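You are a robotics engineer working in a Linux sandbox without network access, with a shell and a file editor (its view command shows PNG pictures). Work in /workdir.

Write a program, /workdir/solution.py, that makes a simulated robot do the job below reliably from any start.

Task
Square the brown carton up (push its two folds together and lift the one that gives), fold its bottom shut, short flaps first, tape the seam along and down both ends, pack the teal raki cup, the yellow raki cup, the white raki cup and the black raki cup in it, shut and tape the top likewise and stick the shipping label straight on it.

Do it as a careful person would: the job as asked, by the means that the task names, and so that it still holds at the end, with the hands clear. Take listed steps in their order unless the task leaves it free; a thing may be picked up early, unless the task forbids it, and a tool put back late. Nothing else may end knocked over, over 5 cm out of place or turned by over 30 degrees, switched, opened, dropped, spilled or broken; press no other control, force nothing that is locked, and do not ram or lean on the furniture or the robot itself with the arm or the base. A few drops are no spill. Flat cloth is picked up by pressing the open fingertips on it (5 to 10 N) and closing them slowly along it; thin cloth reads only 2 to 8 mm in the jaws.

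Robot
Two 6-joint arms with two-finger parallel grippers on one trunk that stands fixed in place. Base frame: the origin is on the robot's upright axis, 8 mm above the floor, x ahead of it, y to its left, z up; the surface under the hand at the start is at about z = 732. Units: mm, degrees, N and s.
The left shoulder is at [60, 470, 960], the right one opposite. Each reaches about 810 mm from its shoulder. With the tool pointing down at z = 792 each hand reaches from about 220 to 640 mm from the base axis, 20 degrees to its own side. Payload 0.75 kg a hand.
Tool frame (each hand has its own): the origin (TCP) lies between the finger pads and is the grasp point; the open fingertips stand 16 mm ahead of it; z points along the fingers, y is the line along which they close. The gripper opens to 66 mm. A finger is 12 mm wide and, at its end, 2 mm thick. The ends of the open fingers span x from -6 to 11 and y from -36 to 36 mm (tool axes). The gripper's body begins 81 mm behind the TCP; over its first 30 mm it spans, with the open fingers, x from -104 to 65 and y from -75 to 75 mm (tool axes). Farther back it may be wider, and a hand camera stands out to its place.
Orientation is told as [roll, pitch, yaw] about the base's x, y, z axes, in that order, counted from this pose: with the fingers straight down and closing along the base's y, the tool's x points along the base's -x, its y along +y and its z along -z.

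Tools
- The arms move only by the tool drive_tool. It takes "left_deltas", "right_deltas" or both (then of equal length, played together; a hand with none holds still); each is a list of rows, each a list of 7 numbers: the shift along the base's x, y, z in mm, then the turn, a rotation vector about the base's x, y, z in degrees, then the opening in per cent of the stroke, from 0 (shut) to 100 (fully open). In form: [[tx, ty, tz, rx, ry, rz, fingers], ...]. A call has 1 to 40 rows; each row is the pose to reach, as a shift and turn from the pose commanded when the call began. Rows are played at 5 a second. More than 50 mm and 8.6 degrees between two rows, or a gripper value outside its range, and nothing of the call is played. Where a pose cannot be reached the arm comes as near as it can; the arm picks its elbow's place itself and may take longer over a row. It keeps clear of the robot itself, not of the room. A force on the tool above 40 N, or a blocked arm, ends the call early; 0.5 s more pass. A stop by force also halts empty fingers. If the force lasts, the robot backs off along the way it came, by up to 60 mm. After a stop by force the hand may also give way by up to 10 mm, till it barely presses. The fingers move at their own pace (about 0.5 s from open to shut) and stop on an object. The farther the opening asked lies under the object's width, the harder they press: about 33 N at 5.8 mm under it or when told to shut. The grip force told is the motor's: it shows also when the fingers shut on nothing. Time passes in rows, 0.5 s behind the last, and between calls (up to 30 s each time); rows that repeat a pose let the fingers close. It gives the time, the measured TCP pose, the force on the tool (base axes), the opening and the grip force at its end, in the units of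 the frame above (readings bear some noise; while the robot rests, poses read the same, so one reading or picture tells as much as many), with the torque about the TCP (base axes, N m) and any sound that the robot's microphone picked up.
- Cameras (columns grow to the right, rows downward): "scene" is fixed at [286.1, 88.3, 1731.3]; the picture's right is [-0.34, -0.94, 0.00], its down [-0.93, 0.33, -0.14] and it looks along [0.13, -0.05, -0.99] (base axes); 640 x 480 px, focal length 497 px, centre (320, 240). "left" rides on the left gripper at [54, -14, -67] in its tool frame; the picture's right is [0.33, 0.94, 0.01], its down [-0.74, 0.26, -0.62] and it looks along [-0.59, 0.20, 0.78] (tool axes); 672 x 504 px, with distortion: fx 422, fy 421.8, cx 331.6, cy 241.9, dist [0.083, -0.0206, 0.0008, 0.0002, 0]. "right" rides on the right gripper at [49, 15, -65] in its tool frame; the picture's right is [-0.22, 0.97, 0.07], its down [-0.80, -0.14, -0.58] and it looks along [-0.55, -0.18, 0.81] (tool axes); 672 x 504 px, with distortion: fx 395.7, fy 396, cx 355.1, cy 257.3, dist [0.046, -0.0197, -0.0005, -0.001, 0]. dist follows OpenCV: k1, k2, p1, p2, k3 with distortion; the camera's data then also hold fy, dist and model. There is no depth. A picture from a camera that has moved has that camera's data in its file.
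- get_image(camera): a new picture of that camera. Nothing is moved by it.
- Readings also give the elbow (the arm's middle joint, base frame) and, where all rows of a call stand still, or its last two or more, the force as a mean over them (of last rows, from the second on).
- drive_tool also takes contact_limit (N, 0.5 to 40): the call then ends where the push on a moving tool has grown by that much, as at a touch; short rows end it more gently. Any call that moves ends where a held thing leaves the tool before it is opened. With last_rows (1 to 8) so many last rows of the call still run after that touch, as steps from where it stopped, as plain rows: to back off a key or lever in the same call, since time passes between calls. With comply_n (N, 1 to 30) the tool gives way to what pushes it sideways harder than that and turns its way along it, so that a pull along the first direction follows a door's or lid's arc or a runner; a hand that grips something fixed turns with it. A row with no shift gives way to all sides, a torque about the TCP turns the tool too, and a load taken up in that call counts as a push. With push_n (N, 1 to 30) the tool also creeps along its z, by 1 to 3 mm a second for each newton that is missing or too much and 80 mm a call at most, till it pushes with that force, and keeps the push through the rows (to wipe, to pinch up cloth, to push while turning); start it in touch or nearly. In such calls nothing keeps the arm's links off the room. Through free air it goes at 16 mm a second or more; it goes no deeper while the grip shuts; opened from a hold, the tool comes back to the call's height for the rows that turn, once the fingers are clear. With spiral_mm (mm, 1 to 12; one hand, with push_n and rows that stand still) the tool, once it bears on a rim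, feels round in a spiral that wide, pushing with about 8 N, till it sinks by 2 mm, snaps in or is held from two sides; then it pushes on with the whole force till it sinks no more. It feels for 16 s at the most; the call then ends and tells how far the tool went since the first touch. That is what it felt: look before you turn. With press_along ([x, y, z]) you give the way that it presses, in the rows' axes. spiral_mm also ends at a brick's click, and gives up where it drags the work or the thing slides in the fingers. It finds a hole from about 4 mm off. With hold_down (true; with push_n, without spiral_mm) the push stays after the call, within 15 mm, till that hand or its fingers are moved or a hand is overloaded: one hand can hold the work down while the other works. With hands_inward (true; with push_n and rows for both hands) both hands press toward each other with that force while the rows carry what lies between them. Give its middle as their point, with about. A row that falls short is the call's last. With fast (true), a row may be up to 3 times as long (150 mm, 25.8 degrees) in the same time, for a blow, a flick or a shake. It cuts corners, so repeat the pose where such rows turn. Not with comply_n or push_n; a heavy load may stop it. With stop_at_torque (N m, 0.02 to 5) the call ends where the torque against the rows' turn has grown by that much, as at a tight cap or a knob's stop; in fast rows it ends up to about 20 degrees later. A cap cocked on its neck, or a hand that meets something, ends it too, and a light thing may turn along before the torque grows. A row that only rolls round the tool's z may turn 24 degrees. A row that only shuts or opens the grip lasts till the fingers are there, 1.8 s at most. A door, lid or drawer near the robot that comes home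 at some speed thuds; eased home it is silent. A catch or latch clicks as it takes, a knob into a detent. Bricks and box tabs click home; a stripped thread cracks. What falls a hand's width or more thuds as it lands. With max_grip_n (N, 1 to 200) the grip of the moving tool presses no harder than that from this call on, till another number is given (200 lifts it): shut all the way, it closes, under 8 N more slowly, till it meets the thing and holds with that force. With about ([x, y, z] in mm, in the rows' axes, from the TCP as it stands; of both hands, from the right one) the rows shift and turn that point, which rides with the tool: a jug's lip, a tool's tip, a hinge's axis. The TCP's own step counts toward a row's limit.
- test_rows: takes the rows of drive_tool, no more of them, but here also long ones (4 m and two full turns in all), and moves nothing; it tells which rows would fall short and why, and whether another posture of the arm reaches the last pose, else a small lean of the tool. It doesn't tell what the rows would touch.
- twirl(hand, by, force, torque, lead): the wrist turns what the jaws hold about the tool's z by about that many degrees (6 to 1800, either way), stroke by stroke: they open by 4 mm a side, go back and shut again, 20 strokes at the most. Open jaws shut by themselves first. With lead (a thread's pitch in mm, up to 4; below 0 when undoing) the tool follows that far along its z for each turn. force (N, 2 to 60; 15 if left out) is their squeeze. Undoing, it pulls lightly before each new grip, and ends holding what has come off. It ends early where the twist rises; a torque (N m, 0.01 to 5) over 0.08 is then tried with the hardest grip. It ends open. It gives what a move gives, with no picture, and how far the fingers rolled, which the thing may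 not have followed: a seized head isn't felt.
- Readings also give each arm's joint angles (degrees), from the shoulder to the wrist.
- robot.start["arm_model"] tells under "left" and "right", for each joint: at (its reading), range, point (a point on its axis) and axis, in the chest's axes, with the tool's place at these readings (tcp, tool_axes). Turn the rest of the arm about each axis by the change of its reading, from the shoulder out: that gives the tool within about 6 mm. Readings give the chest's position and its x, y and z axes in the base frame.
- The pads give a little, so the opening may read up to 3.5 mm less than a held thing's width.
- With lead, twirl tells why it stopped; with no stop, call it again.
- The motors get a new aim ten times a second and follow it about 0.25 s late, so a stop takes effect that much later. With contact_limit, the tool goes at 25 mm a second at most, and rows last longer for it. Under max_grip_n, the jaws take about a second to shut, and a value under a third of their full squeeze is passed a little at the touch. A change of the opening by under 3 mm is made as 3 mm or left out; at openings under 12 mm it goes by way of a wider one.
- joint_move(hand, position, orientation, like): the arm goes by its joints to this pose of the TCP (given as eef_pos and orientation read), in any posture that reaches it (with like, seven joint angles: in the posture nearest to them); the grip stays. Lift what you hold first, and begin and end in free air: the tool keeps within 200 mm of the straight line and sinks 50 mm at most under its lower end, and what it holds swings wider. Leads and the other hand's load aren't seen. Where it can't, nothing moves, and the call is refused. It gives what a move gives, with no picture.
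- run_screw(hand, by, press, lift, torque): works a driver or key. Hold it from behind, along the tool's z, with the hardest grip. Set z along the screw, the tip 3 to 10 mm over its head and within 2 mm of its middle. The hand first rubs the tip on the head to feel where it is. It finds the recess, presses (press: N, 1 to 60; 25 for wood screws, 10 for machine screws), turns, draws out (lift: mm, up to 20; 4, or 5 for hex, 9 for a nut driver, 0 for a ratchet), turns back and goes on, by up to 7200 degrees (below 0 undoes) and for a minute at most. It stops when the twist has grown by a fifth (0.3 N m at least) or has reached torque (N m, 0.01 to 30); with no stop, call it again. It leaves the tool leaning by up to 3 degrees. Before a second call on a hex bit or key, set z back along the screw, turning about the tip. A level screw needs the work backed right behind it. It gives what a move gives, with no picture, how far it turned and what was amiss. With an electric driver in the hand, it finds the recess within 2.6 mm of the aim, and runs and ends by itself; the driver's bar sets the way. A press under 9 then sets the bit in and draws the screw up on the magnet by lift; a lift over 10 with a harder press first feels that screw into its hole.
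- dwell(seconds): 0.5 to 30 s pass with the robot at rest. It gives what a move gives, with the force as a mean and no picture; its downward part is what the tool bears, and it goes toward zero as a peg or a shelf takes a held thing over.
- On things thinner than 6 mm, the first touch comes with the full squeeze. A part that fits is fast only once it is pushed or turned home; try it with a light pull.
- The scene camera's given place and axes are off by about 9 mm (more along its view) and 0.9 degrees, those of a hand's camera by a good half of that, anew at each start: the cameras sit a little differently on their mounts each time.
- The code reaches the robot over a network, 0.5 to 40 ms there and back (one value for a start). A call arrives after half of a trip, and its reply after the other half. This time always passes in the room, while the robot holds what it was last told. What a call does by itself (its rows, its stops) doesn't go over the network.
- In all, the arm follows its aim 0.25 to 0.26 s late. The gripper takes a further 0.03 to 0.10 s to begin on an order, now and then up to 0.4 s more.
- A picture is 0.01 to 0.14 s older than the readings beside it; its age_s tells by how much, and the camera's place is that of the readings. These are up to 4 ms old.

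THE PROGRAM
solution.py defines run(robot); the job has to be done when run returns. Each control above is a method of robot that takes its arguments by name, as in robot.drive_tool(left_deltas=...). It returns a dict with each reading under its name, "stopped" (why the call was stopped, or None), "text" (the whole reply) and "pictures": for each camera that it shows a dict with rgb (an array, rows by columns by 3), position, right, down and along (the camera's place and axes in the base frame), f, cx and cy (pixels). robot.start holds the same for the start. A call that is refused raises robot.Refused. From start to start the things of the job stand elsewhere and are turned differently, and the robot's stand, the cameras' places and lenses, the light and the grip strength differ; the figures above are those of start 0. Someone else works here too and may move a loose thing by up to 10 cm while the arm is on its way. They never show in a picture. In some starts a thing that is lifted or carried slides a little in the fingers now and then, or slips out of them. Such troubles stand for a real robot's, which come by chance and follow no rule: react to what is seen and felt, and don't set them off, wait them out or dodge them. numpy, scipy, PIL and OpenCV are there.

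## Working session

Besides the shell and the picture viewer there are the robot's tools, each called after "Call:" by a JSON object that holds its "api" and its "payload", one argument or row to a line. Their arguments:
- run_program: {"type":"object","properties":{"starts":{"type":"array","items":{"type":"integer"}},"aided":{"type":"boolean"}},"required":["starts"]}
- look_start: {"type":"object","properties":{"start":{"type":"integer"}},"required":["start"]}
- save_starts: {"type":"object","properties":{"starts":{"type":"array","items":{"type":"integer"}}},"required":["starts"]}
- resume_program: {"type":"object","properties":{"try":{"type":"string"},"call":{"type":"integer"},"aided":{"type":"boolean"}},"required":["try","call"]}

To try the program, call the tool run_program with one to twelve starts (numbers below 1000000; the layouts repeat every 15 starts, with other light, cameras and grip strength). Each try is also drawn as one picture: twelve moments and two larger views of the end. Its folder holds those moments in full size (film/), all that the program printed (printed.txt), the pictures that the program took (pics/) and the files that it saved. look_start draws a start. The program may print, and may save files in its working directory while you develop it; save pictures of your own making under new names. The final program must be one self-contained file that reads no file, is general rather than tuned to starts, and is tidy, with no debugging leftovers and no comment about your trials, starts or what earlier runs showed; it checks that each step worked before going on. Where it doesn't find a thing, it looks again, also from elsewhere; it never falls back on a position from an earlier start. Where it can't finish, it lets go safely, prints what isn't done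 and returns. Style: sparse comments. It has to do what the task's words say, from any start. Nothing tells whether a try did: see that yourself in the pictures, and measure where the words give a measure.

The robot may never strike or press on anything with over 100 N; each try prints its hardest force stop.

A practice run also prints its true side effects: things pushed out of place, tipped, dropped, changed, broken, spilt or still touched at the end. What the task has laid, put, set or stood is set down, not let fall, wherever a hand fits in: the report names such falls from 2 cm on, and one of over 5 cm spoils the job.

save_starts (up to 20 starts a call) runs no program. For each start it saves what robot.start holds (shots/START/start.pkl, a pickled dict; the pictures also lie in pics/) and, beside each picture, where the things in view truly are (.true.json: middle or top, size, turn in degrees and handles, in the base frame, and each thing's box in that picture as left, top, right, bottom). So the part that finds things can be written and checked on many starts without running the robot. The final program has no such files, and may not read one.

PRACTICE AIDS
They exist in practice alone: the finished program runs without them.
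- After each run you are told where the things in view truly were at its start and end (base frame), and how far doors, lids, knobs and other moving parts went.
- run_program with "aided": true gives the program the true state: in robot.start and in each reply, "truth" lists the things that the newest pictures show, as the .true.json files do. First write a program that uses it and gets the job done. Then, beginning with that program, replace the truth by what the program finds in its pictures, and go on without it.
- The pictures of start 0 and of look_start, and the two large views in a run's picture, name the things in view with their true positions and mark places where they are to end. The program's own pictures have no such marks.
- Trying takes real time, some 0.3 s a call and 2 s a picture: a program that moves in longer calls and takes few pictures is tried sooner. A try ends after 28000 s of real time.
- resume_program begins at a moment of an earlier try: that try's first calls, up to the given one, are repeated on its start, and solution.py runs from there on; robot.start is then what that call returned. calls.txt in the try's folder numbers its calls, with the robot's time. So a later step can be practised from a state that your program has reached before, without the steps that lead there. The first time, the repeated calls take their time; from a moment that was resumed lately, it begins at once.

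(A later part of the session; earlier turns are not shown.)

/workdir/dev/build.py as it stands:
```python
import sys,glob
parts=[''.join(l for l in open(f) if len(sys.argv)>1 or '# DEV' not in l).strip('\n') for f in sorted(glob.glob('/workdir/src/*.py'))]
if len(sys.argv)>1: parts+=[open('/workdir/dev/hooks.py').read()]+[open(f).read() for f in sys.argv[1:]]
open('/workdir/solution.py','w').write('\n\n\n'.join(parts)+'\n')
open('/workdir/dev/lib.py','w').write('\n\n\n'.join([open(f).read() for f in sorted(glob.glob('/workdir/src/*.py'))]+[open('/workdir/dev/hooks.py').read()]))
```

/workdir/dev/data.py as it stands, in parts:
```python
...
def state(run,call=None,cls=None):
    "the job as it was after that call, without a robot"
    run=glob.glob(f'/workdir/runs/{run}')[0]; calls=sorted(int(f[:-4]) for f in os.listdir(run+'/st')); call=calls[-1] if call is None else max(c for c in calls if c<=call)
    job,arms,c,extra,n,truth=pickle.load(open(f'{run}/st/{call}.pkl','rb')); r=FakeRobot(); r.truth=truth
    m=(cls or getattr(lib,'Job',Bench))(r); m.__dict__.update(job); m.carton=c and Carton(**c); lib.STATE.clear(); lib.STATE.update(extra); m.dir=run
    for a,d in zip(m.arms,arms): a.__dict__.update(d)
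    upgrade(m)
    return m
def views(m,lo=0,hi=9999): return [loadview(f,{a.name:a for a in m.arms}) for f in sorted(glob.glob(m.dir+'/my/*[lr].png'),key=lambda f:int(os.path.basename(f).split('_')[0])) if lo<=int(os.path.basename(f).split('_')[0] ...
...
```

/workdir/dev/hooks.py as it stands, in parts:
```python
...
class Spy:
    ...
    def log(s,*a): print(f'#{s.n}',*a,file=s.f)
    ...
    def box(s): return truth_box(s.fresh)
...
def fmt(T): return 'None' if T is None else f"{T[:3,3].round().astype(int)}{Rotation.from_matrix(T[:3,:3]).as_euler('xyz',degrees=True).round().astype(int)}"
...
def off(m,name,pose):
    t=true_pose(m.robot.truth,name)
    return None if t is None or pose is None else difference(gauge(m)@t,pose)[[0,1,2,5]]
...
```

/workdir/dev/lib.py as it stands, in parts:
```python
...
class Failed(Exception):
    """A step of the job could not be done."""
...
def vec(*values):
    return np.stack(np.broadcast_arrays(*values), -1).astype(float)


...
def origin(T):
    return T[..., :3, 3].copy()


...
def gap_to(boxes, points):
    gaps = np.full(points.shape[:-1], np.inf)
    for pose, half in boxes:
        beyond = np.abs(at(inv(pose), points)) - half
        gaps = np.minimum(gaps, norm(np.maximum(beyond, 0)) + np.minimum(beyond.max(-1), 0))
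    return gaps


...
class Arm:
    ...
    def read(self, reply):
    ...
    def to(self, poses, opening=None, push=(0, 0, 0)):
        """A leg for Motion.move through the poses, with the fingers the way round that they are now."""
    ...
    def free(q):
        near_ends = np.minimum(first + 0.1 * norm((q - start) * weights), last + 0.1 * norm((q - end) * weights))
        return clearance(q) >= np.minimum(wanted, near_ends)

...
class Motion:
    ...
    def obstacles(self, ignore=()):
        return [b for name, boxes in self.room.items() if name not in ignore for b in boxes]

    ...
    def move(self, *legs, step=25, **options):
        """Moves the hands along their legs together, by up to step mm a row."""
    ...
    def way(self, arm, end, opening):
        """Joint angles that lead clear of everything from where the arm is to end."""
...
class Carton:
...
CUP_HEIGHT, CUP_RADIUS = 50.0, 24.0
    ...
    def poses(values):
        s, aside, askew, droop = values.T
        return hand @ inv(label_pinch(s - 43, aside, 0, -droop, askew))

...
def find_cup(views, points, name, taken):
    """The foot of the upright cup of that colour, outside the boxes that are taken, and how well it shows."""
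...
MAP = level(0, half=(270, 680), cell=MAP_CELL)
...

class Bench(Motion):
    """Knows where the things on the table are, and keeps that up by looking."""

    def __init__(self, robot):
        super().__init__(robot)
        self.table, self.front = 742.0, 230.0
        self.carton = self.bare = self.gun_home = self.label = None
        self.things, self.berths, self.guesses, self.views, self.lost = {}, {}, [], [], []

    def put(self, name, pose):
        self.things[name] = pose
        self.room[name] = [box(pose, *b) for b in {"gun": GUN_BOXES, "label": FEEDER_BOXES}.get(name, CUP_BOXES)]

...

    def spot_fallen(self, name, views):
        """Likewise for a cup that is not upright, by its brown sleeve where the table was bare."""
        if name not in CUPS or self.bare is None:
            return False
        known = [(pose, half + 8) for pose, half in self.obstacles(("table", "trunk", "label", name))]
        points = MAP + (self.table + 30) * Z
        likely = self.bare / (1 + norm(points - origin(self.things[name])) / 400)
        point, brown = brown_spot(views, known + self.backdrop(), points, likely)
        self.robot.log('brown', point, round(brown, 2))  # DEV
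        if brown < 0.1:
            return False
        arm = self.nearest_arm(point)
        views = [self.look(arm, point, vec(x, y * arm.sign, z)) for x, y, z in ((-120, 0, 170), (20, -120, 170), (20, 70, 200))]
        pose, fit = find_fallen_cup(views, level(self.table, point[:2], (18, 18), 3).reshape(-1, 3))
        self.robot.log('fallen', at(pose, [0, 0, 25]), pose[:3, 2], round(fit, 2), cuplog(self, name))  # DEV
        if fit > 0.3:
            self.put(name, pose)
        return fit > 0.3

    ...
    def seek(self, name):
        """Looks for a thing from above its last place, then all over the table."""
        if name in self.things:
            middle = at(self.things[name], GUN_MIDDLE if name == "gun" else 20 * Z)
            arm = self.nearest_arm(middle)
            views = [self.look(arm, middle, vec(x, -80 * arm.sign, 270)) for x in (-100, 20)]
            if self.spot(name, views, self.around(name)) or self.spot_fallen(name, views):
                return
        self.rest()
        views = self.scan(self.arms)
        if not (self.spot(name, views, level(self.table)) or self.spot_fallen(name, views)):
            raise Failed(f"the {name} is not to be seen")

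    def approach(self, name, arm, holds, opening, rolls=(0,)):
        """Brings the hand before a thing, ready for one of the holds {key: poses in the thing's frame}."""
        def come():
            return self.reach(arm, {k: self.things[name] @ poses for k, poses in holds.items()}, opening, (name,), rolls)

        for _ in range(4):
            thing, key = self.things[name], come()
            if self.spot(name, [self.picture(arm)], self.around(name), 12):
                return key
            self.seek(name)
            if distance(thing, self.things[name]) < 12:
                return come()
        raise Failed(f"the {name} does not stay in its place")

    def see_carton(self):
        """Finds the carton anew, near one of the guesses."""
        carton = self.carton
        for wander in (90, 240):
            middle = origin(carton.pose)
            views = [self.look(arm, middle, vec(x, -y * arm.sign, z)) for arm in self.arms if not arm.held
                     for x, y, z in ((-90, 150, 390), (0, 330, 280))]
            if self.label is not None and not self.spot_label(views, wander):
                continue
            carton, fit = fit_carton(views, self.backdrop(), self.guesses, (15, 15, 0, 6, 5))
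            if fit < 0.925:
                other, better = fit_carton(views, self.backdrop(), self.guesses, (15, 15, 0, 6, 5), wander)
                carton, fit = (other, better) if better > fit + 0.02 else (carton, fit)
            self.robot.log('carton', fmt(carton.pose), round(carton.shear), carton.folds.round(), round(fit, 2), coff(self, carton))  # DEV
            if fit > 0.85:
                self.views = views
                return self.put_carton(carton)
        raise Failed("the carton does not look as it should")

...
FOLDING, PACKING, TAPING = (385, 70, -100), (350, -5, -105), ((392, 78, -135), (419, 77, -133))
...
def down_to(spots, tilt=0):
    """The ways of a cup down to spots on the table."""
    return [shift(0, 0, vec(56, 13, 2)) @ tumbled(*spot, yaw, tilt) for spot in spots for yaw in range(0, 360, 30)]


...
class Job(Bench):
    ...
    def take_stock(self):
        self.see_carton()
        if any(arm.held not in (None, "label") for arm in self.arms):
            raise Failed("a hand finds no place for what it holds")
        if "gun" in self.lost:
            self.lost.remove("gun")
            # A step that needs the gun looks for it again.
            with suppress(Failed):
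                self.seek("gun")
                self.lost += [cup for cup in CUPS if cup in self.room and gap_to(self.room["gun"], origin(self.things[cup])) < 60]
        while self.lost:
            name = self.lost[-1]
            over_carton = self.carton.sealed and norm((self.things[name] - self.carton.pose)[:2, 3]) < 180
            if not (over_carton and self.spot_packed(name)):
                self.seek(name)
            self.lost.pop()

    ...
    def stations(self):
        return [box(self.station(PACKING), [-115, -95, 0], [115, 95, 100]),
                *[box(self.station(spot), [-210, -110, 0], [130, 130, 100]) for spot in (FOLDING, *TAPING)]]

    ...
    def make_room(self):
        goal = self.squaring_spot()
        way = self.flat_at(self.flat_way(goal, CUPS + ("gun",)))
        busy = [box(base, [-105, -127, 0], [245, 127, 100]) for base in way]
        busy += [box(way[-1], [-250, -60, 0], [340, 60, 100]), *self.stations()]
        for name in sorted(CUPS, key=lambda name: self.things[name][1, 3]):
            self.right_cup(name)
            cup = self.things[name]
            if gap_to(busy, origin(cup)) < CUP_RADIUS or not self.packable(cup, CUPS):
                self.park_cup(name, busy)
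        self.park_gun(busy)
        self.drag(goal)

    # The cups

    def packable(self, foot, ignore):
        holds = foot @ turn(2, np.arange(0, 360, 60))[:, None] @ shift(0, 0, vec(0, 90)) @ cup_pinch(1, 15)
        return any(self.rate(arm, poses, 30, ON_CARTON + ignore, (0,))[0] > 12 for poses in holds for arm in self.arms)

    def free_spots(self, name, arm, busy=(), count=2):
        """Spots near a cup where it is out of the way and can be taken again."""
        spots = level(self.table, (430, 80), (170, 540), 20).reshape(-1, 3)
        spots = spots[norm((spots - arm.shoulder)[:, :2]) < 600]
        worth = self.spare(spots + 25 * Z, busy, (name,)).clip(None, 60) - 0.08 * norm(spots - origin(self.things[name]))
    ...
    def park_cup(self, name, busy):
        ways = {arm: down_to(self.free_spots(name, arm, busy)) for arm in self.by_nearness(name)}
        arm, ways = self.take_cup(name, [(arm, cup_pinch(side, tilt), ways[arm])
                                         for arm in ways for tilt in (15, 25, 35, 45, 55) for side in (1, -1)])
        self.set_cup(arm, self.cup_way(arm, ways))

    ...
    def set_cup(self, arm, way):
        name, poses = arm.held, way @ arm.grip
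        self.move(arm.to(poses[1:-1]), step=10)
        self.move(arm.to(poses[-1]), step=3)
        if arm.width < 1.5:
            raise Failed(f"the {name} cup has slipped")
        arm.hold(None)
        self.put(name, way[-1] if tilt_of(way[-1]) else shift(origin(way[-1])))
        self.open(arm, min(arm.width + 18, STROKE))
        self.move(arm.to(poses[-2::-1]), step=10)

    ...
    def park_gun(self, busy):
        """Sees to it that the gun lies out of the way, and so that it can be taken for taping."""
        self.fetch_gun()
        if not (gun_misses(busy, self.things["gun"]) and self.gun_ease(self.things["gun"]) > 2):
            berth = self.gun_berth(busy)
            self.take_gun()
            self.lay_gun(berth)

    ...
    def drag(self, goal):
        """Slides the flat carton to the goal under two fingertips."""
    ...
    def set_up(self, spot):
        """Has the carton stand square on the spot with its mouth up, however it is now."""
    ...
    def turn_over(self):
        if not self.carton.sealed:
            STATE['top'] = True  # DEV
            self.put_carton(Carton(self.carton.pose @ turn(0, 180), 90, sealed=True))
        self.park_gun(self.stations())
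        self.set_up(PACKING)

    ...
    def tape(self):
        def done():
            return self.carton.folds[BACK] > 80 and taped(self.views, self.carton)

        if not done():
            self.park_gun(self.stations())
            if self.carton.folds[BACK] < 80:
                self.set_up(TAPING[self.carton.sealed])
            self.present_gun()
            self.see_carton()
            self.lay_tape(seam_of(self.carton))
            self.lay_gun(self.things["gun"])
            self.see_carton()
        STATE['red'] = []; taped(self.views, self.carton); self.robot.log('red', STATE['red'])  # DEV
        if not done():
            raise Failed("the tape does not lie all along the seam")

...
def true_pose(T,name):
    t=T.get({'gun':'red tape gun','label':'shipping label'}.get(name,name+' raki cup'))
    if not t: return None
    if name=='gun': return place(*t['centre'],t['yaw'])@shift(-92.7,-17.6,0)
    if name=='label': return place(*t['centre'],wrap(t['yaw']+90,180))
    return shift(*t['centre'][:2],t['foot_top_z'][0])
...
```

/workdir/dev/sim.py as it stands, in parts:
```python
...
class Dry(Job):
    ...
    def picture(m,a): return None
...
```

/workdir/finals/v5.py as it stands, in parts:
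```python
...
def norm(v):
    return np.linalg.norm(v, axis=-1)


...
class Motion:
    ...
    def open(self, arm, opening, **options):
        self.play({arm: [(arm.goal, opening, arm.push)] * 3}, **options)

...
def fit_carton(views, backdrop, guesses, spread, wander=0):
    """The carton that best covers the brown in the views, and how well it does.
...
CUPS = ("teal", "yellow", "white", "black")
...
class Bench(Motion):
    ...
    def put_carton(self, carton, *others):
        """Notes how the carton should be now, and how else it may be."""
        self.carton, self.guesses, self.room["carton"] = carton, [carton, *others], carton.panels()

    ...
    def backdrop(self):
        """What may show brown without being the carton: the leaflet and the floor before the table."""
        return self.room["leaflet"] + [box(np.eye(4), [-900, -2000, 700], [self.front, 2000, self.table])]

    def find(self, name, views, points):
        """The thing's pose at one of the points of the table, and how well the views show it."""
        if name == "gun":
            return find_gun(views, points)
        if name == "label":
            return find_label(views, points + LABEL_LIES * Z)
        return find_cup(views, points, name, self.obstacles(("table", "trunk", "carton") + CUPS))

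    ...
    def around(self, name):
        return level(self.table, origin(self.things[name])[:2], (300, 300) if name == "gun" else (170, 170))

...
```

```bash
cd /workdir; cat dev/sim.py; cat dev/hooks.py | head -90; cat exp/all.py
```

```text
# offline: whole job with a robot that follows exactly, stubbed vision and optional random mishaps
from data import *
import traceback,random
class Ideal(FakeRobot):
    fresh={}; n=0; p=0; last={'clock':0}; loud=False
    class Refused(Exception): pass
    def box(s): return np.eye(4),0
    def log(s,*a):
        if a[0] in('RETRY','FAILED') or s.loud: print('  ',s.n,*a)
    def pic(s,*a): pass
    def dump(s): pass
    def __getattr__(s,n):
        def call(**k):
            s.n+=1; return dict(stopped='mishap' if n=='drive_tool' and random.random()<s.p else None,text='')
        return call
class Dry(Job):
    def take(m,r): m.heard='rip snap'; return r
    def play(m,paths,**k):
        for a,p in paths.items():
            a.q=p[-1][0]; a.width=p[-1][1] or (a.width if a.held else 4)
        Job.play(m,paths,**k)
    def grasp(m,a,what,lo,hi,f=200): m.open(a,0); a.width=(lo+hi)/2
    def see_label(m): m.look(m.left,origin(seam_of(m.carton)),280*Z); return seam_of(m.carton)@shift(0,-26,0)
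    def picture(m,a): return None
    def find(m,name,*a): return m.things[name],.5
    def crack(m,base,h):
        m.move(m.left.to(left_fold(base)),m.right.to(right_fold(base,2))); return 0
    def choose(m,a,options,o,ig=(),rolls=(0,180)):
        try: k,q=Job.choose(m,a,options,o,ig,rolls)
        except Failed: print('  NO',a.name,{k:why(m,a,p,o,ig,rolls) for k,p in list(options.items())[:8]}); raise
        w=why(m,a,options[k],o,ig,rolls)
        if int(w[:3])<m.tight: print('  tight',a.name,'/'.join(f.name for f in traceback.extract_stack()[-5:-2]),k,w)
        return k,q
    tight=4
def stub():
    lib.gunlog=lib.cuplog=lib.rep=lib.lablog=lib.rollerlog=lib.off=lib.coff=lambda *a:0
    lib.fit_carton=lambda v,b,g,*a:(g[0],.95); lib.agreement=lambda *a:.9; lib.taped=lambda *a:True
    lib.find_pinch=lambda *a:(np.zeros(3),1)
    lib.find_grip=lambda *a:(gun_grip(40,0,35),1.7)
def why(m,a,p,o=24,ig=(),rolls=(0,180)):
    p=np.reshape(p,(-1,4,4)); e,q0=m.rate(a,p,o,ig,rolls)
    if e>12: return '%3d     '%e
    if a.fk(q0)[:3,0]@p[0][:3,0]<0: p=p@turn(2,180)
    q=a.ik(p,np.sign(q0[4])); sh=a.shape(q,o); g={n:(gap_to(b,sh[0])-sh[1]).min(-1) for n,b in m.room.items() if n not in ig}; n=min(g,key=lambda n:g[n].min())
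    mg=np.minimum(q-LIMITS[:,0],LIMITS[:,1]-q)
    return '%3d%-5s'%(max(e,-99),n[:3]+str(g[n].argmin()) if g[n].min()<e+3 else 'j%d@%d'%(mg.min(0).argmin(),mg.min(1).argmin()) if mg.min()<e+3 else 'sg%d'%np.abs(q[:,4]).argmin())
def dry(run,call=None):
    m=state(run,call,Dry); m.robot=Ideal(); stub(); return m
def dry_layout(s):
    stub(); lf,T,bare=pickle.load(open(f'/workdir/dev/ck/d{s}.pkl','rb')); m=Dry(Ideal()); m.table=truez(T); m.put_table(m.table,lf,300); m.put_carton(true_carton(T).but(shear=FLAT,folds=[0]*4))
    for a in m.arms: a.goal=a.q=REST; a.anchored=True
    for n in('gun','label')+CUPS: m.put(n,true_pose(T,n))
    m.gun_home=m.things['gun']
    m.bare=ndimage.binary_closing(bare|(gap_to(m.obstacles(("table","leaflet","trunk","label")),MAP+(m.table+5)*Z)<25),iterations=4); return m
def shake(m,seed):
    "another stand height, calibration, and noisy outcomes"
    r=np.random.default_rng(seed); C=pickle.load(open('/workdir/dev/ck/offsets.pkl','rb'))
    for k,a in enumerate(m.arms): a.offsets,a.base_error,a.mount=C[r.integers(len(C))][k]
    D=shift(*r.normal(0,3,2),r.uniform(729,749)-m.table); m.table+=D[2,3]
    for n in('table','leaflet'): m.room[n]=[(D@p,h) for p,h in m.room[n]]
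    for n in list(m.things): m.put(n,D@m.things[n])
    m.gun_home=m.things['gun']; m.put_carton(m.carton.but(pose=D@m.carton.pose)); last=[None]
    def fit(v,b,g,*a):
        c=g[0]
        if last[0] is None or distance(last[0],c.pose)>1:
            o=shift(origin(c.pose)); k=1 if c.shear>FLAT else .4; c=c.but(pose=o@place(*r.normal(1,4*k,2),0,r.normal(0,1.8*k))@inv(o)@c.pose)
        last[0]=c.pose; return c,.95
    lib.fit_carton=fit; g=[gun_grip(45,0,33),gun_grip(48,0,47)][r.integers(2)]; lib.find_grip=lambda *a:(g,1.7)
if __name__=='__main__':
    for s in eval(sys.argv[1]):
        t=time.time(); random.seed(s); m=dry_layout(s%15); m.robot.p=float(sys.argv[2]) if len(sys.argv)>2 else 0
        if s>=15: shake(m,s); m.tight=0
        if m.robot.p: lib.retried=lambda m,e: 'mishap' in str(e) or retried(m,e); m.tight=0
        try: whole(m.robot,m,'square')
        except Exception: print(traceback.format_exc()[-420:])
        print('layout',s,s%15,m.robot.n,'calls',round(time.time()-t),'s',flush=True)
# dev helpers, appended to the built program in experiments
import os, sys, json, pickle, time
np.set_printoptions(precision=1,suppress=True,linewidth=220)
MOTION=[]; STATE={}
_take=Motion.take
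def _t(m,r): MOTION[:]=[m]; return _take(m,r)
Motion.take=_t
class Spy:
    def __init__(s,robot):
        s.r=robot; s.start=robot.start; s.Refused=robot.Refused; s.n=0; s.truth={}; s.last=robot.start; s.note(robot.start); s.f=open('out.txt','w',buffering=1); s.k=0; s.name=None; s.stops=''
    def note(s,r):
        s.fresh={t['name'].replace('brown carton ',''):t for t in r.get('truth',[]) or []}; s.truth.update(s.fresh)
    def dump(s):
        if MOTION: os.makedirs('st',exist_ok=True); pickle.dump(({k:([vars(g) for g in v] if k=='guesses' else v) for k,v in MOTION[-1].__dict__.items() if k not in('robot','left','right','arms','carton','views')},[a.__dict__ for a in MOTION[-1].arms],getattr(MOTION[-1],'carton',None) and vars(MOTION[-1].carton),STATE,s.n,s.truth),open(f'st/{s.n}.pkl','wb'))
    def log(s,*a): print(f'#{s.n}',*a,file=s.f)
    def __getattr__(s,name):
        fn=getattr(s.r,name)
        def call(**kw):
            s.dump(); s.n+=1; r=fn(**kw); s.note(r)
            if 'clock' in r: s.last=r
            ex=[l for l in r['text'].split('\n') if not l.startswith(('left_','right_','chest','clock','taken','stops so far')) and 'joints allow' not in l]
            if ex and name!='test_rows': s.log('>>',' | '.join(ex)[:230])
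            if name=='get_image':
                c=r['pictures'][kw['camera']]; os.makedirs('my',exist_ok=True); nm=f"my/{s.n:03d}_{s.name or ''}{kw['camera'][0]}"; s.name=None
                cv2.imwrite(nm+'.png',c['rgb'][:,:,::-1])
                d={k:(v.tolist() if isinstance(v,np.ndarray) else v) for k,v in c.items() if k!='rgb'}; d['camera']=kw['camera']
                d['state']={k:v for k,v in s.last.items() if k not in('pictures','text','truth','arm_model')}; d['truth']=s.fresh
                json.dump(d,open(nm+'.json','w'))
            return r
        return call
    def pic(s,cam,name=''):
        s.name=name+'_'; return s.get_image(camera=cam)
    def angles(s):
        g=lambda n:('%4.0f'%s.fresh[n]['now'] if n in s.fresh else '   ?')
        return 'wall'+g('right wall')+g('left wall')+g('back wall')+' bot LRFB'+''.join(g(k+' bottom flap') for k in('left','right','front','back'))+' top'+''.join(g(k+' top flap') for k in('left','right','front','back'))
    def box(s): return truth_box(s.fresh)
def truth_box(F):
    th=F['right wall']['now'] if 'right wall' in F else F['left wall']['now'] if 'left wall' in F else 180-F['back wall']['now'] if 'back wall' in F else 90
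    c,n=np.cos(np.radians(th)),np.sin(np.radians(th)); d=np.array([c,0,n]); o=np.array([n,0,-c])*1.75
    A=np.array([-95,0,3.5]);B=np.array([95,0,3.5]); P=[];Q=[]
    M={('right wall','pivot'):B,('back wall','pivot'):B+140*d,('left wall','pivot'):A+140*d,('right wall','centre'):B+70*d+o,('left wall','centre'):A+70*d-o,('back wall','centre'):140*d+[0,0,5.25],('brown carton','centre'):[0,0,1.75]}
    for e,sg in(('top',1),('bottom',-1)):
        v=np.array([0,sg,0.])
        M[f'front {e} flap','pivot']=45.7*v+[0,0,1.75]; M[f'back {e} flap','pivot']=45.7*v+140*d+[0,0,5.25]
        M[f'left {e} flap','pivot']=41.7*v+A+70*d-o; M[f'right {e} flap','pivot']=41.7*v+B+70*d+o
    for (k,f),p in M.items():
        if k in F: P.append(p);Q.append(F[k][f])
    if len(P)<3: return None,th
    P=np.array(P,float);Q=np.array(Q,float); R=Rotation.align_vectors(Q-Q.mean(0),P-P.mean(0))[0].as_matrix()
    T=np.eye(4);T[:3,:3]=R;T[:3,3]=Q.mean(0)-R@P.mean(0); return T,th
def fmt(T): return 'None' if T is None else f"{T[:3,3].round().astype(int)}{Rotation.from_matrix(T[:3,:3]).as_euler('xyz',degrees=True).round().astype(int)}"
def report(spy,m,tag,*arms):
    s=' '.join(f"{a.name[0].upper()} e{difference(a.target,a.pose)[:3].round().astype(int)} F{a.force.round().astype(int)} w{a.width:.0f}" for a in arms)
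    spy.log(tag,spy.angles(),fmt(spy.box()[0]),s)
def rect(v,T,ra,rb,s=3,step=20,gam=1.):
    A,B=np.meshgrid(np.arange(ra[0],ra[1],1/s),np.arange(rb[1],rb[0],-1/s))
    im=v.sample(at(T,np.stack([A,B,0*A],-1)),v.rgb)[:,:,::-1]; im=(255*(im/255.)**gam).astype(np.uint8).copy(); ov=im.copy()
    for x in range(int(np.ceil(ra[0]/step))*step,ra[1],step):
        k=int((x-ra[0])*s); cv2.line(ov,(k,0),(k,9999),(0,255,0)); [cv2.putText(i,str(x),(k+2,12),0,.4,(255,0,0)) for i in(ov,im)]
    for y in range(int(np.ceil(rb[0]/step))*step,rb[1],step):
        k=int((rb[1]-y)*s); cv2.line(ov,(0,k),(9999,k),(0,255,0)); [cv2.putText(i,str(y),(2,k-2),0,.4,(255,0,0)) for i in(ov,im)]
    return cv2.addWeighted(im,.7,ov,.3,0)

NAMES=['front','right','back','left']
def true_carton(F,top=False):
    T,th=truth_box(F)
    if T is None: return None
    P=T@shift(70*cos(th),0,3.5+70*sin(th))@turn(0,90)
    g=lambda s,e:F.get(f'{NAMES[s]} {e} flap',{}).get('now',0)
    if top: return Carton(P@turn(0,180),180-th,[g(s,'top') for s in(2,1,0,3)],True)
    return Carton(P,th,[g(s,'bottom') for s in range(4)])
_st=pickle.load(open('/workdir/shots/7/start.pkl','rb'))
def loadview(png,arms):
    d=json.load(open(png[:-4]+'.json')); d['rgb']=cv2.imread(png)[:,:,::-1].copy(); cam=d['camera']
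    for a in arms.values(): a.read(d['state'])
    v=View(d,arms[cam],arms['left' if cam=='right' else 'right']); v.truth=d.get('truth'); v.name=os.path.basename(png)[:-4]; v.state=d.get('state'); return v
def newarms(): return {n:Arm(n,_st) for n in('left','right')}
MOUNT={n:Arm(n,_st).mount for n in('left','right')}
def restore(robot,name,call,cls=None):
    spy=Spy(robot); job,arms,c,extra,spy.n,spy.truth=pickle.load(open(f'/workdir/runs/{name}/st/{call}.pkl','rb')); STATE.update(extra)
    first=robot.start; spy.start=_st; m=(cls or Job)(spy); spy.start=first; m.__dict__.update(job); m.carton=c and Carton(**c); MOTION[:]=[m]
    for a,d in zip(m.arms,arms): a.__dict__.update(d)
    upgrade(m)
    return spy,m
def draw(v,lines,col=(0,255,0),im=None,k=1):
    if im is None: im=cv2.resize(v.rgb[:,:,::-1],None,fx=k,fy=k,interpolation=cv2.INTER_CUBIC)
    k=len(im)/len(v.rgb)
    for l in lines: cv2.polylines(im,[np.int32(((v.project(l)+.5)*k-.5)*16)],False,col,1,cv2.LINE_AA,4)
    return im
def wire(boxes): return [at(p,np.array([[-1,-1,0],[1,-1,0],[1,1,0],[-1,1,0],[-1,-1,0]])*h) for p,h in boxes]
def run(robot):
    spy=Spy(robot); whole(spy,Job(spy))
```

```bash
cd /workdir; sed -n 401,612p src/80_job.py
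```

```text
        self.move(arm.to(shift(0, 0, 2 * pitch + 10) @ grip), step=6)

    def carry_gun(self, grip, shape=GUN_SHAPE):
        self.left.hold("gun", grip, shape, 4, GUN_MIDDLE)

    def lay_gun(self, pose):
        arm = self.left
        ways = [shift(0, 0, vec(2 * (pitch - TAPING_PITCH), 1)) @ pose @ hold for pitch, hold in GUN_HOLDS.items()]
        touching = ("table", "carton", "leaflet")
        way = max(ways, key=lambda way: min(self.rate(arm, way, 0, touching, (0,))[0], 5))
        self.reach(arm, way, 0, touching, (0,), 4)
        for height in (20, 14, 8, 4, 0):
            self.move(arm.to(shift(0, 0, height) @ way[1]), step=4)
            if (arm.pose - arm.target)[2, 3] > 4:
                break
        self.robot.log('laid', height, arm.force)  # DEV
        arm.hold(None)
        self.put("gun", pose)
        self.open(arm, 50)
        self.move(arm.to(way[0]), step=10)

    def return_gun(self):
        self.seek("gun")
        if gun_misses(self.room["carton"], self.gun_home) and distance(self.things["gun"], self.gun_home) > 30:
            self.take_gun()
            self.lay_gun(self.gun_home)

    # The carton

    def drag(self, goal):
        """Slides the flat carton to the goal under two fingertips."""
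        dots = grid([-60, 0, 70, 140, 200], [-80, 0, 80], [9]).reshape(-1, 3)
        apart, lopsided = norm(dots[:, None] - dots), norm((dots[:, None] + dots) / 2 - dots.mean(0))
        for _ in range(8):
            if norm((self.flat_spot() - goal) * [1, 1, 2.5]) < (20 if self.squaring_ease(self.flat_spot()) > 2 else 4):
                return
            way = self.flat_at(self.flat_way(goal, ()))
            poses = {arm: dab(arm, np.swapaxes(at(way, dots), 0, 1)) for arm in self.arms}
            free, shapes = (apart > 150)[..., None], []
            for arm, axis in zip(self.arms, (1, 0)):
                q = np.expand_dims(arm.ik(poses[arm], 1), axis)
                free = free & (arm.margin(q) > 4) & (self.clearance(arm, q, 0, ON_CARTON) > 8)
                shapes.append(arm.shape(q, 0))
            count = np.cumprod(free & (shape_gap(*shapes) > 20), 2).sum(2)
            pair = np.unravel_index((count + apart / 200 - lopsided / 40).argmax(), count.shape)
            self.robot.log('drag', self.flat_spot(), goal, dots[list(pair)].ravel(), count[pair], len(way))  # DEV
            if count[pair] < 2:
                break
            slides = {arm: poses[arm][k, :count[pair]] for arm, k in zip(self.arms, pair)}
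            for arm, slide in slides.items():
                self.reach(arm, np.r_[shift(0, 0, 45) @ slide[:1], slide], 0, ON_CARTON)
            self.move(*[arm.to(shift(0, 0, 12) @ slide[0]) for arm, slide in slides.items()], step=10)
            self.move(*[arm.to(slide[0], push=-5 * Z) for arm, slide in slides.items()], step=3)
            self.move(*[arm.to(slide[1:], push=2 * unit(np.diff(at(slide, TIP), axis=0)) - 5 * Z)
                        for arm, slide in slides.items()], step=8)
            rep(self, 'dragged')  # DEV
            self.move(*[arm.to([arm.target, shift(0, 0, 45) @ arm.target]) for arm in self.arms], step=10)
            self.put_carton(Carton.lying(way[count[pair] - 1], FLAT))
            self.see_carton()
        raise Failed("the flat carton does not go where it can be opened")

    def fingertips(self):
        """Where each hand's lower fingertip is."""
        return [min(at(arm.pose, TIP + np.outer([-1, 1], Y) * arm.width / 2), key=lambda tip: tip[2])
                for arm in self.arms]

    def squeeze(self, base, shear, force, up):
        """Pushes the folds together, the right one as high as it is at that shear. Tells how far apart they are."""
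        push = force * along(base, [cos(0.42 * shear), 0, sin(0.42 * shear)])
        base = self.slid(base, shear)
        self.move(self.left.to(left_fold(base), push=push * [1, 1, 0] - 2 * Z * (shear < 30)),
                  self.right.to(right_fold(base, shear, np.interp(shear, [26, 56], [20, 35]), up=up), push=-push), step=3)
        return norm(np.subtract(*self.fingertips()))

    def crack(self, base, height):
        """Opens the flat carton a little. Returns the right hand's offset in height, or None if it does not give.

        It gives only to fingertips right on the lines of its folds, so their heights are taken from the table.
        """
        left, right = self.arms
        self.move(left.to(left_fold(base, 18, 15)), right.to(right_fold(base, 0, up=12)), step=8)
        felt = CARD
        for _ in range(3):
            self.move(left.to(left_fold(base, 18, -2), push=-2 * Z),
                      right.to(right_fold(base, 0, up=felt - 7), push=-2 * Z), step=2)
            felt = self.fingertips()[1][2] - base[2, 3]
        wanted = base[2, 3] + felt + height
        up, miss = felt + height - 12, 0
        for _ in range(6):
            up += 0.85 * miss
            self.move(right.to(right_fold(base, FLAT, up=up)), step=2)
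            miss = wanted - self.fingertips()[1][2]
            if miss < 0.4:
                break
        self.move(left.to(left_fold(base, up=-1), push=3 * base[:3, 0] - 2 * Z), step=2)
        flat = self.squeeze(base, FLAT, 5, up)
        if abs(flat - LENGTH - WIDTH) > 7:
            raise Failed("the fingertips missed the carton's folds")
        hardest = min(13, left.strength(base[:3, 0]), right.strength(base[:3, 0]))
        for shear, force in ((7, 8), (11, hardest - 1), (15, hardest), (20, 9), (26, 8)):
            span = self.squeeze(base, shear, force, up)
        self.robot.log('crack', np.r_[wanted - base[2, 3], miss, hardest, flat, flat - span], self.robot.box()[1])  # DEV
        if span < flat - 3.5:
            return up
        self.squeeze(base, 10, 6, up)
        for force in (4, 0):
            self.squeeze(base @ shift(-9, 0, 0), 4, force, up)
        self.move(left.to(left_fold(base, 18, 2)), right.to(right_fold(base, 4, up=up)), step=3)
        return None

    def square(self):
        def plan(carton):
            for arm, poses, opening in zip(self.arms, self.squaring(carton.base, carton.shear), (0, STROKE)):
                self.reach(arm, poses, opening, ON_CARTON)

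        left, right = self.arms
        flat = self.carton.shear < FLAT + 2
        if flat:
            self.make_room()
        self.close_in(plan, self.arms)
        base, slack = self.carton.base @ shift(9, 0, 0), self.carton.shear
        if flat:
            tries = (self.crack(base, height) for height in (7.9, 8.7, 7.1))
            high = next((high for high in tries if high is not None), None)
            if high is None:
                raise Failed("the flat carton does not give")
        else:
            high = CARD / 2 * (1 - cos(slack))
            self.move(left.to(left_fold(base, 18, 2)), right.to(right_fold(base, slack, up=high)), step=6)
            self.squeeze(base, slack, 2, high)
        self.guesses += [Carton.lying(self.slid(base, 60), shear) for shear in (FLAT, 20, 50, 80)]
        for shear, force in ((32, 7), (42, 5.5), (56, 4), (72, 3.5)):
            if shear > slack:
                self.squeeze(base, shear, max(force * (shear - slack) / (shear - FLAT), 2), high)
                rep(self, f'squeezed {shear}')  # DEV
        base = self.slid(base, 90)
        for shear, down in ((80, 4), (88, 7), (95, 11)):
            self.move(left.to(left_fold(base, up=2), push=2 * base[:3, 0]),
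                      right.to(right_fold(base, shear, 35, 10, up=high), push=along(base, [-3, 0, -down])), step=5)
        self.move(left.to([left_fold(base, 20, 4), left_fold(base, 40, 20)]),
                  right.to([right_fold(base, shear, 38, 10, up=high) for shear in (100, 105)], push=along(base, [-2, 0, -10])), step=6)
        self.put_carton(Carton.lying(base, 89), *self.guesses)
        self.rest(left)
        arc = [right_fold(base, shear, 42, 10, up=high) for shear in np.linspace(95, 141, 6)]
        for _ in range(5):
            self.move(right.to(arc[1:], push=along(base, [-1, 0, -6])), step=7)
            self.move(right.to(arc[-2::-1], push=-4 * Z), step=7)
        self.move(right.to([right_fold(base, shear, 38, 10, up=high + up) for shear, up in ((90, 2), (84, 2), (82, 40))]), step=4)
        self.see_carton()

    def lead(self, ways, spot):
        """Takes the carton to the spot by an open long flap, along the easiest of ways(carton)."""
        def plan(carton):
            options = ways(carton)
            return options[self.reach(arm, options, 38, ("carton", "arm"))]

        arm = self.left
        self.rest(self.right)
        way = self.close_in(plan, [arm])
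        self.move(arm.to(way[1:3]), step=7)
        self.grasp(arm, "carton's flap", 1.2, 22)
        self.put_carton(self.standing(spot), self.carton)
        self.move(arm.to(way[3:-1]), step=7)
        self.move(arm.to(way[-1]), step=3)
        rep(self, 'down', arm)  # DEV
        self.open(arm, 24)
        self.move(arm.to(way[-1] @ shift(0, 0, -60)), step=10)
        self.see_carton()

    def standing(self, spot):
        return self.carton.but(pose=self.station(spot) @ shift(0, 0, self.carton.foot))

    def set_up(self, spot):
        """Has the carton stand square on the spot with its mouth up, however it is now."""
        for _ in range(6):
            mouth, goal = self.carton.pose[2, 2], self.standing(spot).pose
            if mouth < -0.5:
                self.lay_down()
            elif mouth < 0.5 and self.carton.shear < 87:
                self.square()
            elif mouth < 0.5:
                self.lead(lambda carton: {a: raising(carton, self.station(spot), a) for a in (30, 40, 15, 0)}, spot)
            elif distance(self.carton.pose, goal) > 40:
                holds = list(itertools.product((BACK, FRONT), (30, 15, 45, 58)))
                self.lead(lambda carton: {hold: sliding(carton, goal, *hold) for hold in holds}, spot)
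            else:
                return
        raise Failed("the carton does not stand where it should")

    def lay_down(self):
        """Tips the carton from its open flaps on to its side, between both hands."""
        def plan(carton):
            here = place(*origin(carton.pose)[:2], self.table, heading(carton.pose))
            way = tipping(here, self.station(LYING), np.linspace(180, 90, 7), carton.foot, 0)
            way = carton.but(pose=np.r_[way[[0, 0, 0]], shift(0, 0, 15) @ way, way[[-1, -1]]])
            gaps = np.r_[25, 8, np.zeros(9), 20]
            holds = {left: {around: clasp(way, around, gaps) for around in (10, -10, 30, 50, 70)},
                     right: {a: pivot(way, *a, gaps) for a in itertools.product((45, 35), (30, 40, 50))}}
            return way, {arm: options[self.reach(arm, options, 50 * (arm is left), ("carton", "arm"))]
                         for arm, options in holds.items()}

        left, right = self.arms
        way, ways = self.close_in(plan, self.arms)
        self.put_carton(way.but(pose=way.pose[-1]), self.carton)
        self.move(*[arm.to(ways[arm][1:3]) for arm in self.arms], step=5)
        self.move(*[arm.to(ways[arm][2:-1], push=-6 * arm.sign * way.pose[2:-1, :3, 0]) for arm in self.arms], step=6)
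        self.move(*[arm.to(ways[arm][-2:]) for arm in self.arms], step=5)
        self.see_carton()

    def turn_over(self):
        if not self.carton.sealed:
            STATE['top'] = True  # DEV
```

```bash
cd /workdir; ls runs | sed 's/_start.*//' | uniq -c | tr '\n' ';'; echo; for d in runs/12[79]_*; do grep -H " spot " $d/out.txt | awk '{print}' | grep -v "gun\|label" | wc -l; done | tr '\n' ' '; grep " spot " runs/129_start144/out.txt | cut -c1-140
```

```text
      1 002;      1 003;      1 004;      3 005;      1 006;      1 007;      1 008;      1 009;      1 010;      2 011;      1 012;      1 013;      1 014;      1 015;      1 016;      1 017;      1 018;      1 019;      1 020;      1 021;      1 022;      1 023;      1 024;      1 025;      1 026;      1 027;      1 028;      1 029;      1 030;      1 031;      1 032;      1 033;      1 034;      1 035;      1 036;      1 037;      1 038;      1 039;      1 040;      1 041;      1 042;      1 043;      1 044;      1 045;      1 046;      1 047;      1 048;      1 049;      1 050;      1 051;      1 052;      1 053;      1 054;      1 055;      1 056;      1 057;      1 058;      2 060;      1 061;      1 062;      3 063;     12 064;      3 065;      3 066;      1 067;      1 068;      1 069;      1 070;      1 071;      1 072;      1 073;      1 074;      1 075;      1 076;      1 077;      1 078;      1 079;      1 080;      1 081;      1 082;      1 083;      1 084;      1 085;      1 086;      1 087;      1 088;      1 089;      1 090;      4 091;      6 092;      1 093;      5 094;      4 095;      4 096;      1 097;      5 098;      6 099;      3 100;      1 101;      1 102;      7 103;      1 104;      4 105;      8 106;      1 107;      1 108;      1 109;      1 110;      1 111;      1 112;      1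 113;      1 114;      1 115;      8 116;     10 117;     12 118;      1 119;      1 120;      1 121;      1 122;      1 123;      1 124;      1 125;      1 126;     12 127;     12 128;     12 129;      1 130;     12 131;
16 28 16 17 18 27 13 16 15 14 17 14 26 15 14 15 16 17 16 15 14 15 17 14 #110 spot gun 27 [309 417 767][ 0  0 -5] 0.42 [ 0.7  1.6  0.4 -0.4]
#110 spot label 27 [ 545 -268  813][ 0  0 -2] 0.41 [-3.7  0.3  0.4 -0.6]
#110 spot teal 27 [ 442 -221  738][0 0 0] 0.56 [-1.5 -1.   0.4  0. ]
#110 spot yellow 27 [536 -33 738][0 0 0] 0.65 [-0.1 -2.9  0.4  0. ]
#110 spot white 27 [359 -92 738][0 0 0] 0.59 [-0.1  0.7  0.4  0. ]
#110 spot black 27 [ 350 -220  738][0 0 0] 0.66 [-2.2  1.9  0.4  0. ]
#114 spot black 1 [ 346 -226  738][0 0 0] 0.4 [-5.4 -3.3  0.4  0. ]
#126 spot white 1 [355 -89 738][0 0 0] 0.36 [-3.5  3.   0.4  0. ]
#139 spot yellow 1 [537 -29 738][0 0 0] 0.32 [1.3 1.6 0.4 0. ]
#152 spot gun 1 [308 417 767][ 0  0 -6] 0.25 [ 0.2  1.9  0.4 -0.6]
#357 spot gun 1 [345 448 767][  0   0 -17] 0.33 [1.3 0.3 0.4 0.1]
#364 spot gun 2 [344 449 767][  0   0 -17] 0.5 [ 0.4  1.   0.4 -0.1]
#490 spot teal 1 [ 437 -221  738][0 0 0] 0.34 [-7.2 -1.1  0.4  0. ]
#504 spot teal 1 [398  24 745][0 0 0] 0.17 [ 0.2 -1.9  0.4  0. ]
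#521 spot yellow 1 [ 445 -296  738][0 0 0] 0.39 [-4.5  2.2  0.4  0. ]
#534 spot yellow 1 [384 -45 745][0 0 0] 0.25 [-0.8 -2.7  0.4  0. ]
#538 spot white 1 [ 545 -149  738][0 0 0] 0.34 [-2.6 -2.   0.4  0. ]
#551 spot white 1 None 0 None
#568 spot black 1 [ 364 -301  738][0 0 0] 0.36 [-3.   1.4  0.4  0. ]
#580 spot black 1 [315 -28 745][0 0 0] 0.16 [-4.6  1.6  0.4  0. ]
#705 spot gun 1 [346 448 767][  0   0 -17] 0.33 [ 1.6  1.2  0.4 -0.3]
#784 spot label 1 [ 558 -274  813][ 0  0 -2] 0.26 [ 9.  -5.5  0.4 -1.4]
#792 spot label 2 [ 546 -269  813][ 0  0 -2] 0.58 [-2.5 -0.7  0.4 -0.5]
#869 spot gun 2 [353 447 767][  0   0 -17] 0.42 [ 1.  -0.2  0.4  0.1]
#875 spot gun 1 [354 447 767][  0   0 -17] 0.32 [ 1.9 -0.1  0.4  0.1]
```

```bash
cd /workdir; python dev/build.py exp/all.py >/dev/null; cp finals/v5.py solution.py; cat > dev/twatch.py <<'E'
# offline: what the views of see_carton tell about the cups on the table
from data import *
for run in sys.argv[1:]:
    run=os.path.basename(run)
    for c in [int(l.split()[0][1:]) for l in open(f'/workdir/runs/{run}/out.txt') if l.split()[1:2]==['carton']]:
        m=state(run,c-1); cups=[n for n in CUPS if n in m.room]
        if not cups: continue
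        V=views(m,c-22,c)[-2*sum(not a.held for a in m.arms):]; T=dict(m.robot.truth)
        for v in V: T.update(v.truth or {})
        m.put_carton(fit_carton(V,m.backdrop(),m.guesses,(15,15,0,6,5))[0]); t=time.time()
        for n in cups:
            p,f=m.find(n,V,m.around(n)); tp=true_pose(T,n)
            print(run,c,n,len(V),'%.2f'%f,*[-1 if p is None else round(norm((q-p)[:2,3])) for q in(m.things[n],tp)],round(norm((tp-m.things[n])[:2,3])),'%.1f'%(time.time()-t),flush=True)
E
cd dev; ls -d ../runs/12[79]_* | OMP_NUM_THREADS=1 timeout 560 xargs -P 6 -n 1 python twatch.py > /tmp/watch.txt 2>/tmp/watch.err; wc -l /tmp/watch.txt; tail -3 /tmp/watch.err; nproc; echo wrong; awk '$7>14' /tmp/watch.txt | sort -k5 -r | head -15; echo moved; awk '$8>20' /tmp/watch.txt | head -30; echo hist; awk '$7>=0 && $7<=14{printf "%.1f\n",$5} $7<0{print "none"}' /tmp/watch.txt | sort | uniq -c
```

```text
896 /tmp/watch.txt
2
wrong
129_start153 246 black 4 0.51 108 105 4 1.0
127_start119 351 white 4 0.50 79 81 2 1.5
127_start132 214 white 4 0.50 102 111 9 1.1
129_start119 377 white 4 0.49 82 82 0 1.1
127_start119 406 white 4 0.49 79 81 2 1.2
129_start152 268 black 4 0.49 11 16 6 0.8
127_start127 325 white 4 0.48 91 91 4 1.3
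129_start148 179 black 4 0.48 20 18 3 1.3
129_start152 268 yellow 4 0.48 16 16 4 0.6
127_start132 453 white 4 0.48 105 113 9 1.1
127_start127 216 white 4 0.46 89 90 4 1.5
129_start149 466 white 4 0.46 83 84 1 0.8
127_start118 278 white 4 0.46 110 108 2 0.9
129_start144 265 black 4 0.45 115 113 4 1.3
127_start132 401 white 4 0.44 127 133 9 1.2
moved
129_start119 631 black 4 0.00 -1 -1 25 0.5
129_start119 653 black 4 0.22 208 225 25 0.2
129_start153 149 teal 4 0.53 52 5 49 0.2
hist
      5 0.1
     44 0.2
    121 0.3
    108 0.4
    185 0.5
     37 0.6
      9 0.7
    276 none
```

```bash
cd /workdir/dev; python - <<'E'
s=open('twatch.py').read()
s=s.replace("p,f=m.find(n,V,m.around(n));","p,f=find_cup(V,m.around(n),n,m.obstacles(('table','trunk')));")
open('twatch.py','w').write(s)
E
ls -d ../runs/12[79]_* | OMP_NUM_THREADS=1 timeout 570 xargs -P 3 -n 1 python twatch.py > /tmp/watch2.txt 2>/tmp/watch.err; wc -l /tmp/watch2.txt; cut -d' ' -f1 /tmp/watch2.txt | sort -u | wc -l; tail -3 /tmp/watch.err; sort -k5 -r /tmp/watch2.txt | head -12
```

```text
896 /tmp/watch2.txt
24
129_start153 149 teal 4 0.53 52 5 49 0.1
129_start147 155 black 4 0.31 34 36 7 0.5
129_start153 246 black 4 0.30 34 36 4 0.6
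127_start120 199 white 4 0.30 33 32 2 0.3
127_start118 469 black 4 0.30 128 129 1 0.7
127_start118 416 black 4 0.28 91 92 1 0.5
129_start153 357 black 4 0.28 36 37 4 1.0
129_start153 149 black 4 0.26 42 44 4 0.8
129_start150 343 black 4 0.26 37 34 3 0.3
127_start132 158 black 4 0.26 35 37 2 0.8
127_start127 424 white 4 0.26 30 35 4 0.5
129_start150 235 black 4 0.26 30 28 3 0.7
```

```bash
cd /workdir; cp -r src /tmp/src_v5; cp -r src finals/src_v5; grep -n "def down_into" -A6 src/*.py; python - <<'E'
import sys; sys.path.insert(0,'dev'); from ed import *
rp('70','''class Bench(Motion):''','''def called(name):
    return f"the {name} cup" if name in CUPS else f"the {name}"


class Bench(Motion):''')
rp('70','''self.things, self.berths, self.guesses, self.views, self.lost = {}, {}, [], [], []''','''self.things, self.berths, self.guesses, self.views, self.lost, self.strays = {}, {}, [], [], [], set()''')
rp('70','f"the {name} is not to be seen"','f"{called(name)} is not to be seen"')
rp('70','f"the {name} does not stay in its place"','f"{called(name)} does not stay in its place"')
rp('70','''    def spot_fallen(self, name, views):
        """Likewise for a cup that is not upright, by its brown sleeve where the table was bare."""''','''    def loose_cups(self):
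        return [name for name in CUPS if name in self.room]

    def spot_strays(self, views):
        """Notes cups that the views clearly show where the table was free."""
        taken = self.obstacles(("table", "trunk")) + [box(self.carton.pose, [-90, -65, -50], [90, 65, 50])]
        for name in self.loose_cups():
            foot, fit = find_cup(views, self.around(name), name, taken)
            if fit > 0.4:
                self.robot.log('stray', name, fmt(foot), round(fit, 2), off(self, name, foot))  # DEV
                self.put(name, foot)
                self.strays.add(name)

    def spot_fallen(self, name, views):
        """Notes a cup that is not upright, found by its brown sleeve where the table was bare."""''')
rp('70','''                self.views = views
                return self.put_carton(carton)''','''                self.views = views
                self.put_carton(carton)
                return self.spot_strays(views)''')
rp('80','''[cup for cup in CUPS if cup in self.room and gap_to''','''[cup for cup in self.loose_cups() if gap_to''')
rp('80','vec(56, 13, 2)','vec(56, 26, 13, 2)')
rp('80','''                self.park_cup(name, busy)
        self.park_gun(busy)
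        self.drag(goal)
''','''                self.park_cup(name, busy)
        self.park_gun(busy)
        self.see_carton()
        self.clear(busy)
        self.drag(goal)

    def clear(self, busy):
        """Takes the gun out of the busy boxes, and cups that have got there since room was made."""
        for name in self.loose_cups():
            if name in self.strays and gap_to(busy, origin(self.things[name])) < CUP_RADIUS:
                self.strays.remove(name)
                self.park_cup(name, busy)
        self.park_gun(busy)
''')
rp('80','''        self.move(arm.to(poses[1:-1]), step=10)
        self.move(arm.to(poses[-1]), step=3)
        if arm.width''','''        for pose in poses[1:-1]:
            self.move(arm.to(pose), step=10)
            self.robot.log('lag', (arm.pose - arm.target)[2, 3].round(1))  # DEV
            if (arm.pose - arm.target)[2, 3] > 9:
                self.move(arm.to(poses[0]), step=10)
                self.bare &= norm((MAP - origin(way[-1]))[..., :2]) > 10
                self.lost += self.loose_cups()
                raise Failed(f"something stands where the {name} cup is to go")
        self.move(arm.to(poses[-1]), step=3)
        if arm.width''')
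rp('80','''        self.park_gun(self.stations())
        self.set_up(PACKING)''','''        self.clear(self.stations())
        self.set_up(PACKING)''')
rp('80','''        if not done():
            self.park_gun(self.stations())''','''        if not done():
            self.clear(self.stations())''')
E
grep -n "def whole" -B12 -A22 dev/hooks.py | cut -c1-200
```

```text
src/60_holds.py:149:def down_into(carton, berth):
src/60_holds.py-150-    """The ways of a cup down to its place in the carton, leaning so that the gripper misses the flaps."""
src/60_holds.py-151-    u, w = np.sign(berth)
src/60_holds.py-152-    spot = carton.pose @ place(*berth, 6 - SHUT_HEIGHT, 90 * w)
src/60_holds.py-153-    return [spot @ shift(0, 0, vec(180, 110, 25, 3)) @ turn(0, vec(lean, lean / 2, 0, 0) - 6 * u * w) @ turn(1, vec(6, 3, 0, 0))
src/60_holds.py-154-            for lean in (0, 14, -14)]
107-    t=true_carton(m.robot.fresh,STATE.get('top',False))
108-    return t and f"off{difference(gauge(m)@t.pose,c.pose)} true {t.shear:.0f} {t.folds}"
109-def rep(m,tag,*arms): report(m.robot,m,tag,*(arms or m.arms))
110-import traceback
111-SHORT='survey square shut tape turn teal yellow white black shut2 tape2 label smooth home rest'.split()
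112-def retried(m,e): m.robot.log('RETRY',e,[f.name+str(f.lineno) for f in traceback.extract_tb(e.__traceback__)][1:]); m.robot.pic('scene','fail')
113-def guarded(spy,m,todo):
114-    try:
115-        for name,*step in todo:
116-            spy.log('=====',name,'t',spy.last['clock']); m.attempt(*step)
117-    except (Failed,spy.Refused) as e: spy.log('FAILED',e)
118-    spy.log('END t',spy.last['clock'],'cpu',round(time.process_time())); spy.dump()
119:def whole(spy,m,first='survey',last='rest'): guarded(spy,m,[(n,*s[1:]) for n,s in zip(SHORT,steps(m))][SHORT.index(first):SHORT.index(last)+1])
120-def upgrade(m):
121-    for a in m.arms:
122-        if a.load is None: a.load=(0,np.zeros(3))
123-    m.guesses=[Carton(**g) for g in m.guesses] or [m.carton]
124-def auto(robot,*points):
125-    "restores whichever of the points this try was resumed from"
126-    def miss(p):
127-        arms=pickle.load(open(f'/workdir/runs/{p[0]}/st/{p[1]}.pkl','rb'))[1]
128-        return sum(norm(origin(a['told'])-robot.start[a['name']+'_eef_pos']) for a in arms)
129-    return restore(robot,*min(points,key=miss))
130-def true_grip(m,T=None):
131-    g=(T or m.robot.truth)['red tape gun']; P=inv(m.left.pose)@STATE['g']; h=at(P,g['handles'][0]); c=at(P,g['centre'])
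132-    T=shift(h); T[:3,:3]=Rotation.align_vectors([c-h,np.cross(c-h,-Y)],[[92.7,17.6,0],Z],weights=[np.inf,1])[0].as_matrix(); return inv(T)
133-def gfmt(G): return f"x{G[0,3]:.0f} y{G[1,3]:.0f} z{G[2,3]:.0f} p{atan2(-G[2,2],G[0,2]):.1f}"
134-def rollerlog(m,tag,seen):
135-    spy,L=m.robot,m.left; c=true_carton(spy.fresh,STATE.get('top',False))
136-    if c is None or 'red tape gun' not in spy.fresh: return spy.log(tag,'F',L.force.round(),'w',L.width)
137-    c.pose=STATE['g']@c.pose; G=inv(seam_of(c))@L.pose@inv(true_grip(m))
138-    spy.log(tag,seen.round(),'true',at(G,ROLLER).round(),f'lean{-atan2(G[0,0],-G[2,0]):.0f}','F',L.force.round(),np.r_[origin(c.pose)[:2],heading(c.pose),c.shear,c.folds[::2].min()].round())
139-def lablog(m,tag,spot=None):
140-    if not m.robot.truth: return
141-    m.picture(m.right); t=m.robot.fresh.get('shipping label'); G=STATE['g']
```

```bash
cd /workdir; python - <<'E'
import sys; sys.path.insert(0,'dev'); from ed import *
rp('80','''        self.park_gun(busy)
        self.see_carton()
        self.clear(busy)''','''        self.see_carton()
        self.clear(busy)''')
rp('80','self.lost += self.loose_cups()','self.lost += [cup for cup in CUPS if cup != name]')
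s=open('dev/sim.py').read()
s=s.replace("    def picture(m,a): return None\n","    def picture(m,a): return None\n    def spot_strays(m,v): pass\n")
open('dev/sim.py','w').write(s)
E
python dev/build.py exp/all.py; cd dev; time python sim.py 'range(0,15)' 2>&1 | cut -c1-150 | tail -40
```

```text
layout 0 0 438 calls 31 s
layout 1 1 399 calls 34 s
layout 2 2 438 calls 30 s
layout 3 3 395 calls 29 s
layout 4 4 408 calls 28 s
  tight left lay_down/close_in/plan 30   3gun11
layout 5 5 449 calls 27 s
  tight left take_gun/approach/come 49   3j5@1 
  tight left take_gun/approach/come 49   3j5@1 
layout 6 6 424 calls 28 s
layout 7 7 410 calls 29 s
layout 8 8 419 calls 28 s
  tight left take_gun/approach/come 75   2tru1 
  tight left attempt/return_gun/lay_gun 0   2tru1 
layout 9 9 436 calls 31 s
  tight left take_gun/approach/come 49   3sg0  
  tight left take_gun/approach/come 49   3sg0  
layout 10 10 397 calls 27 s
layout 11 11 440 calls 26 s
layout 12 12 395 calls 27 s
layout 13 13 409 calls 26 s
  tight left take_gun/approach/come 75   0j5@0 
  tight left attempt/return_gun/lay_gun 0   0j5@0 
layout 14 14 449 calls 25 s
real	7m6.809s
user	7m5.623s
sys	0m0.831s
```

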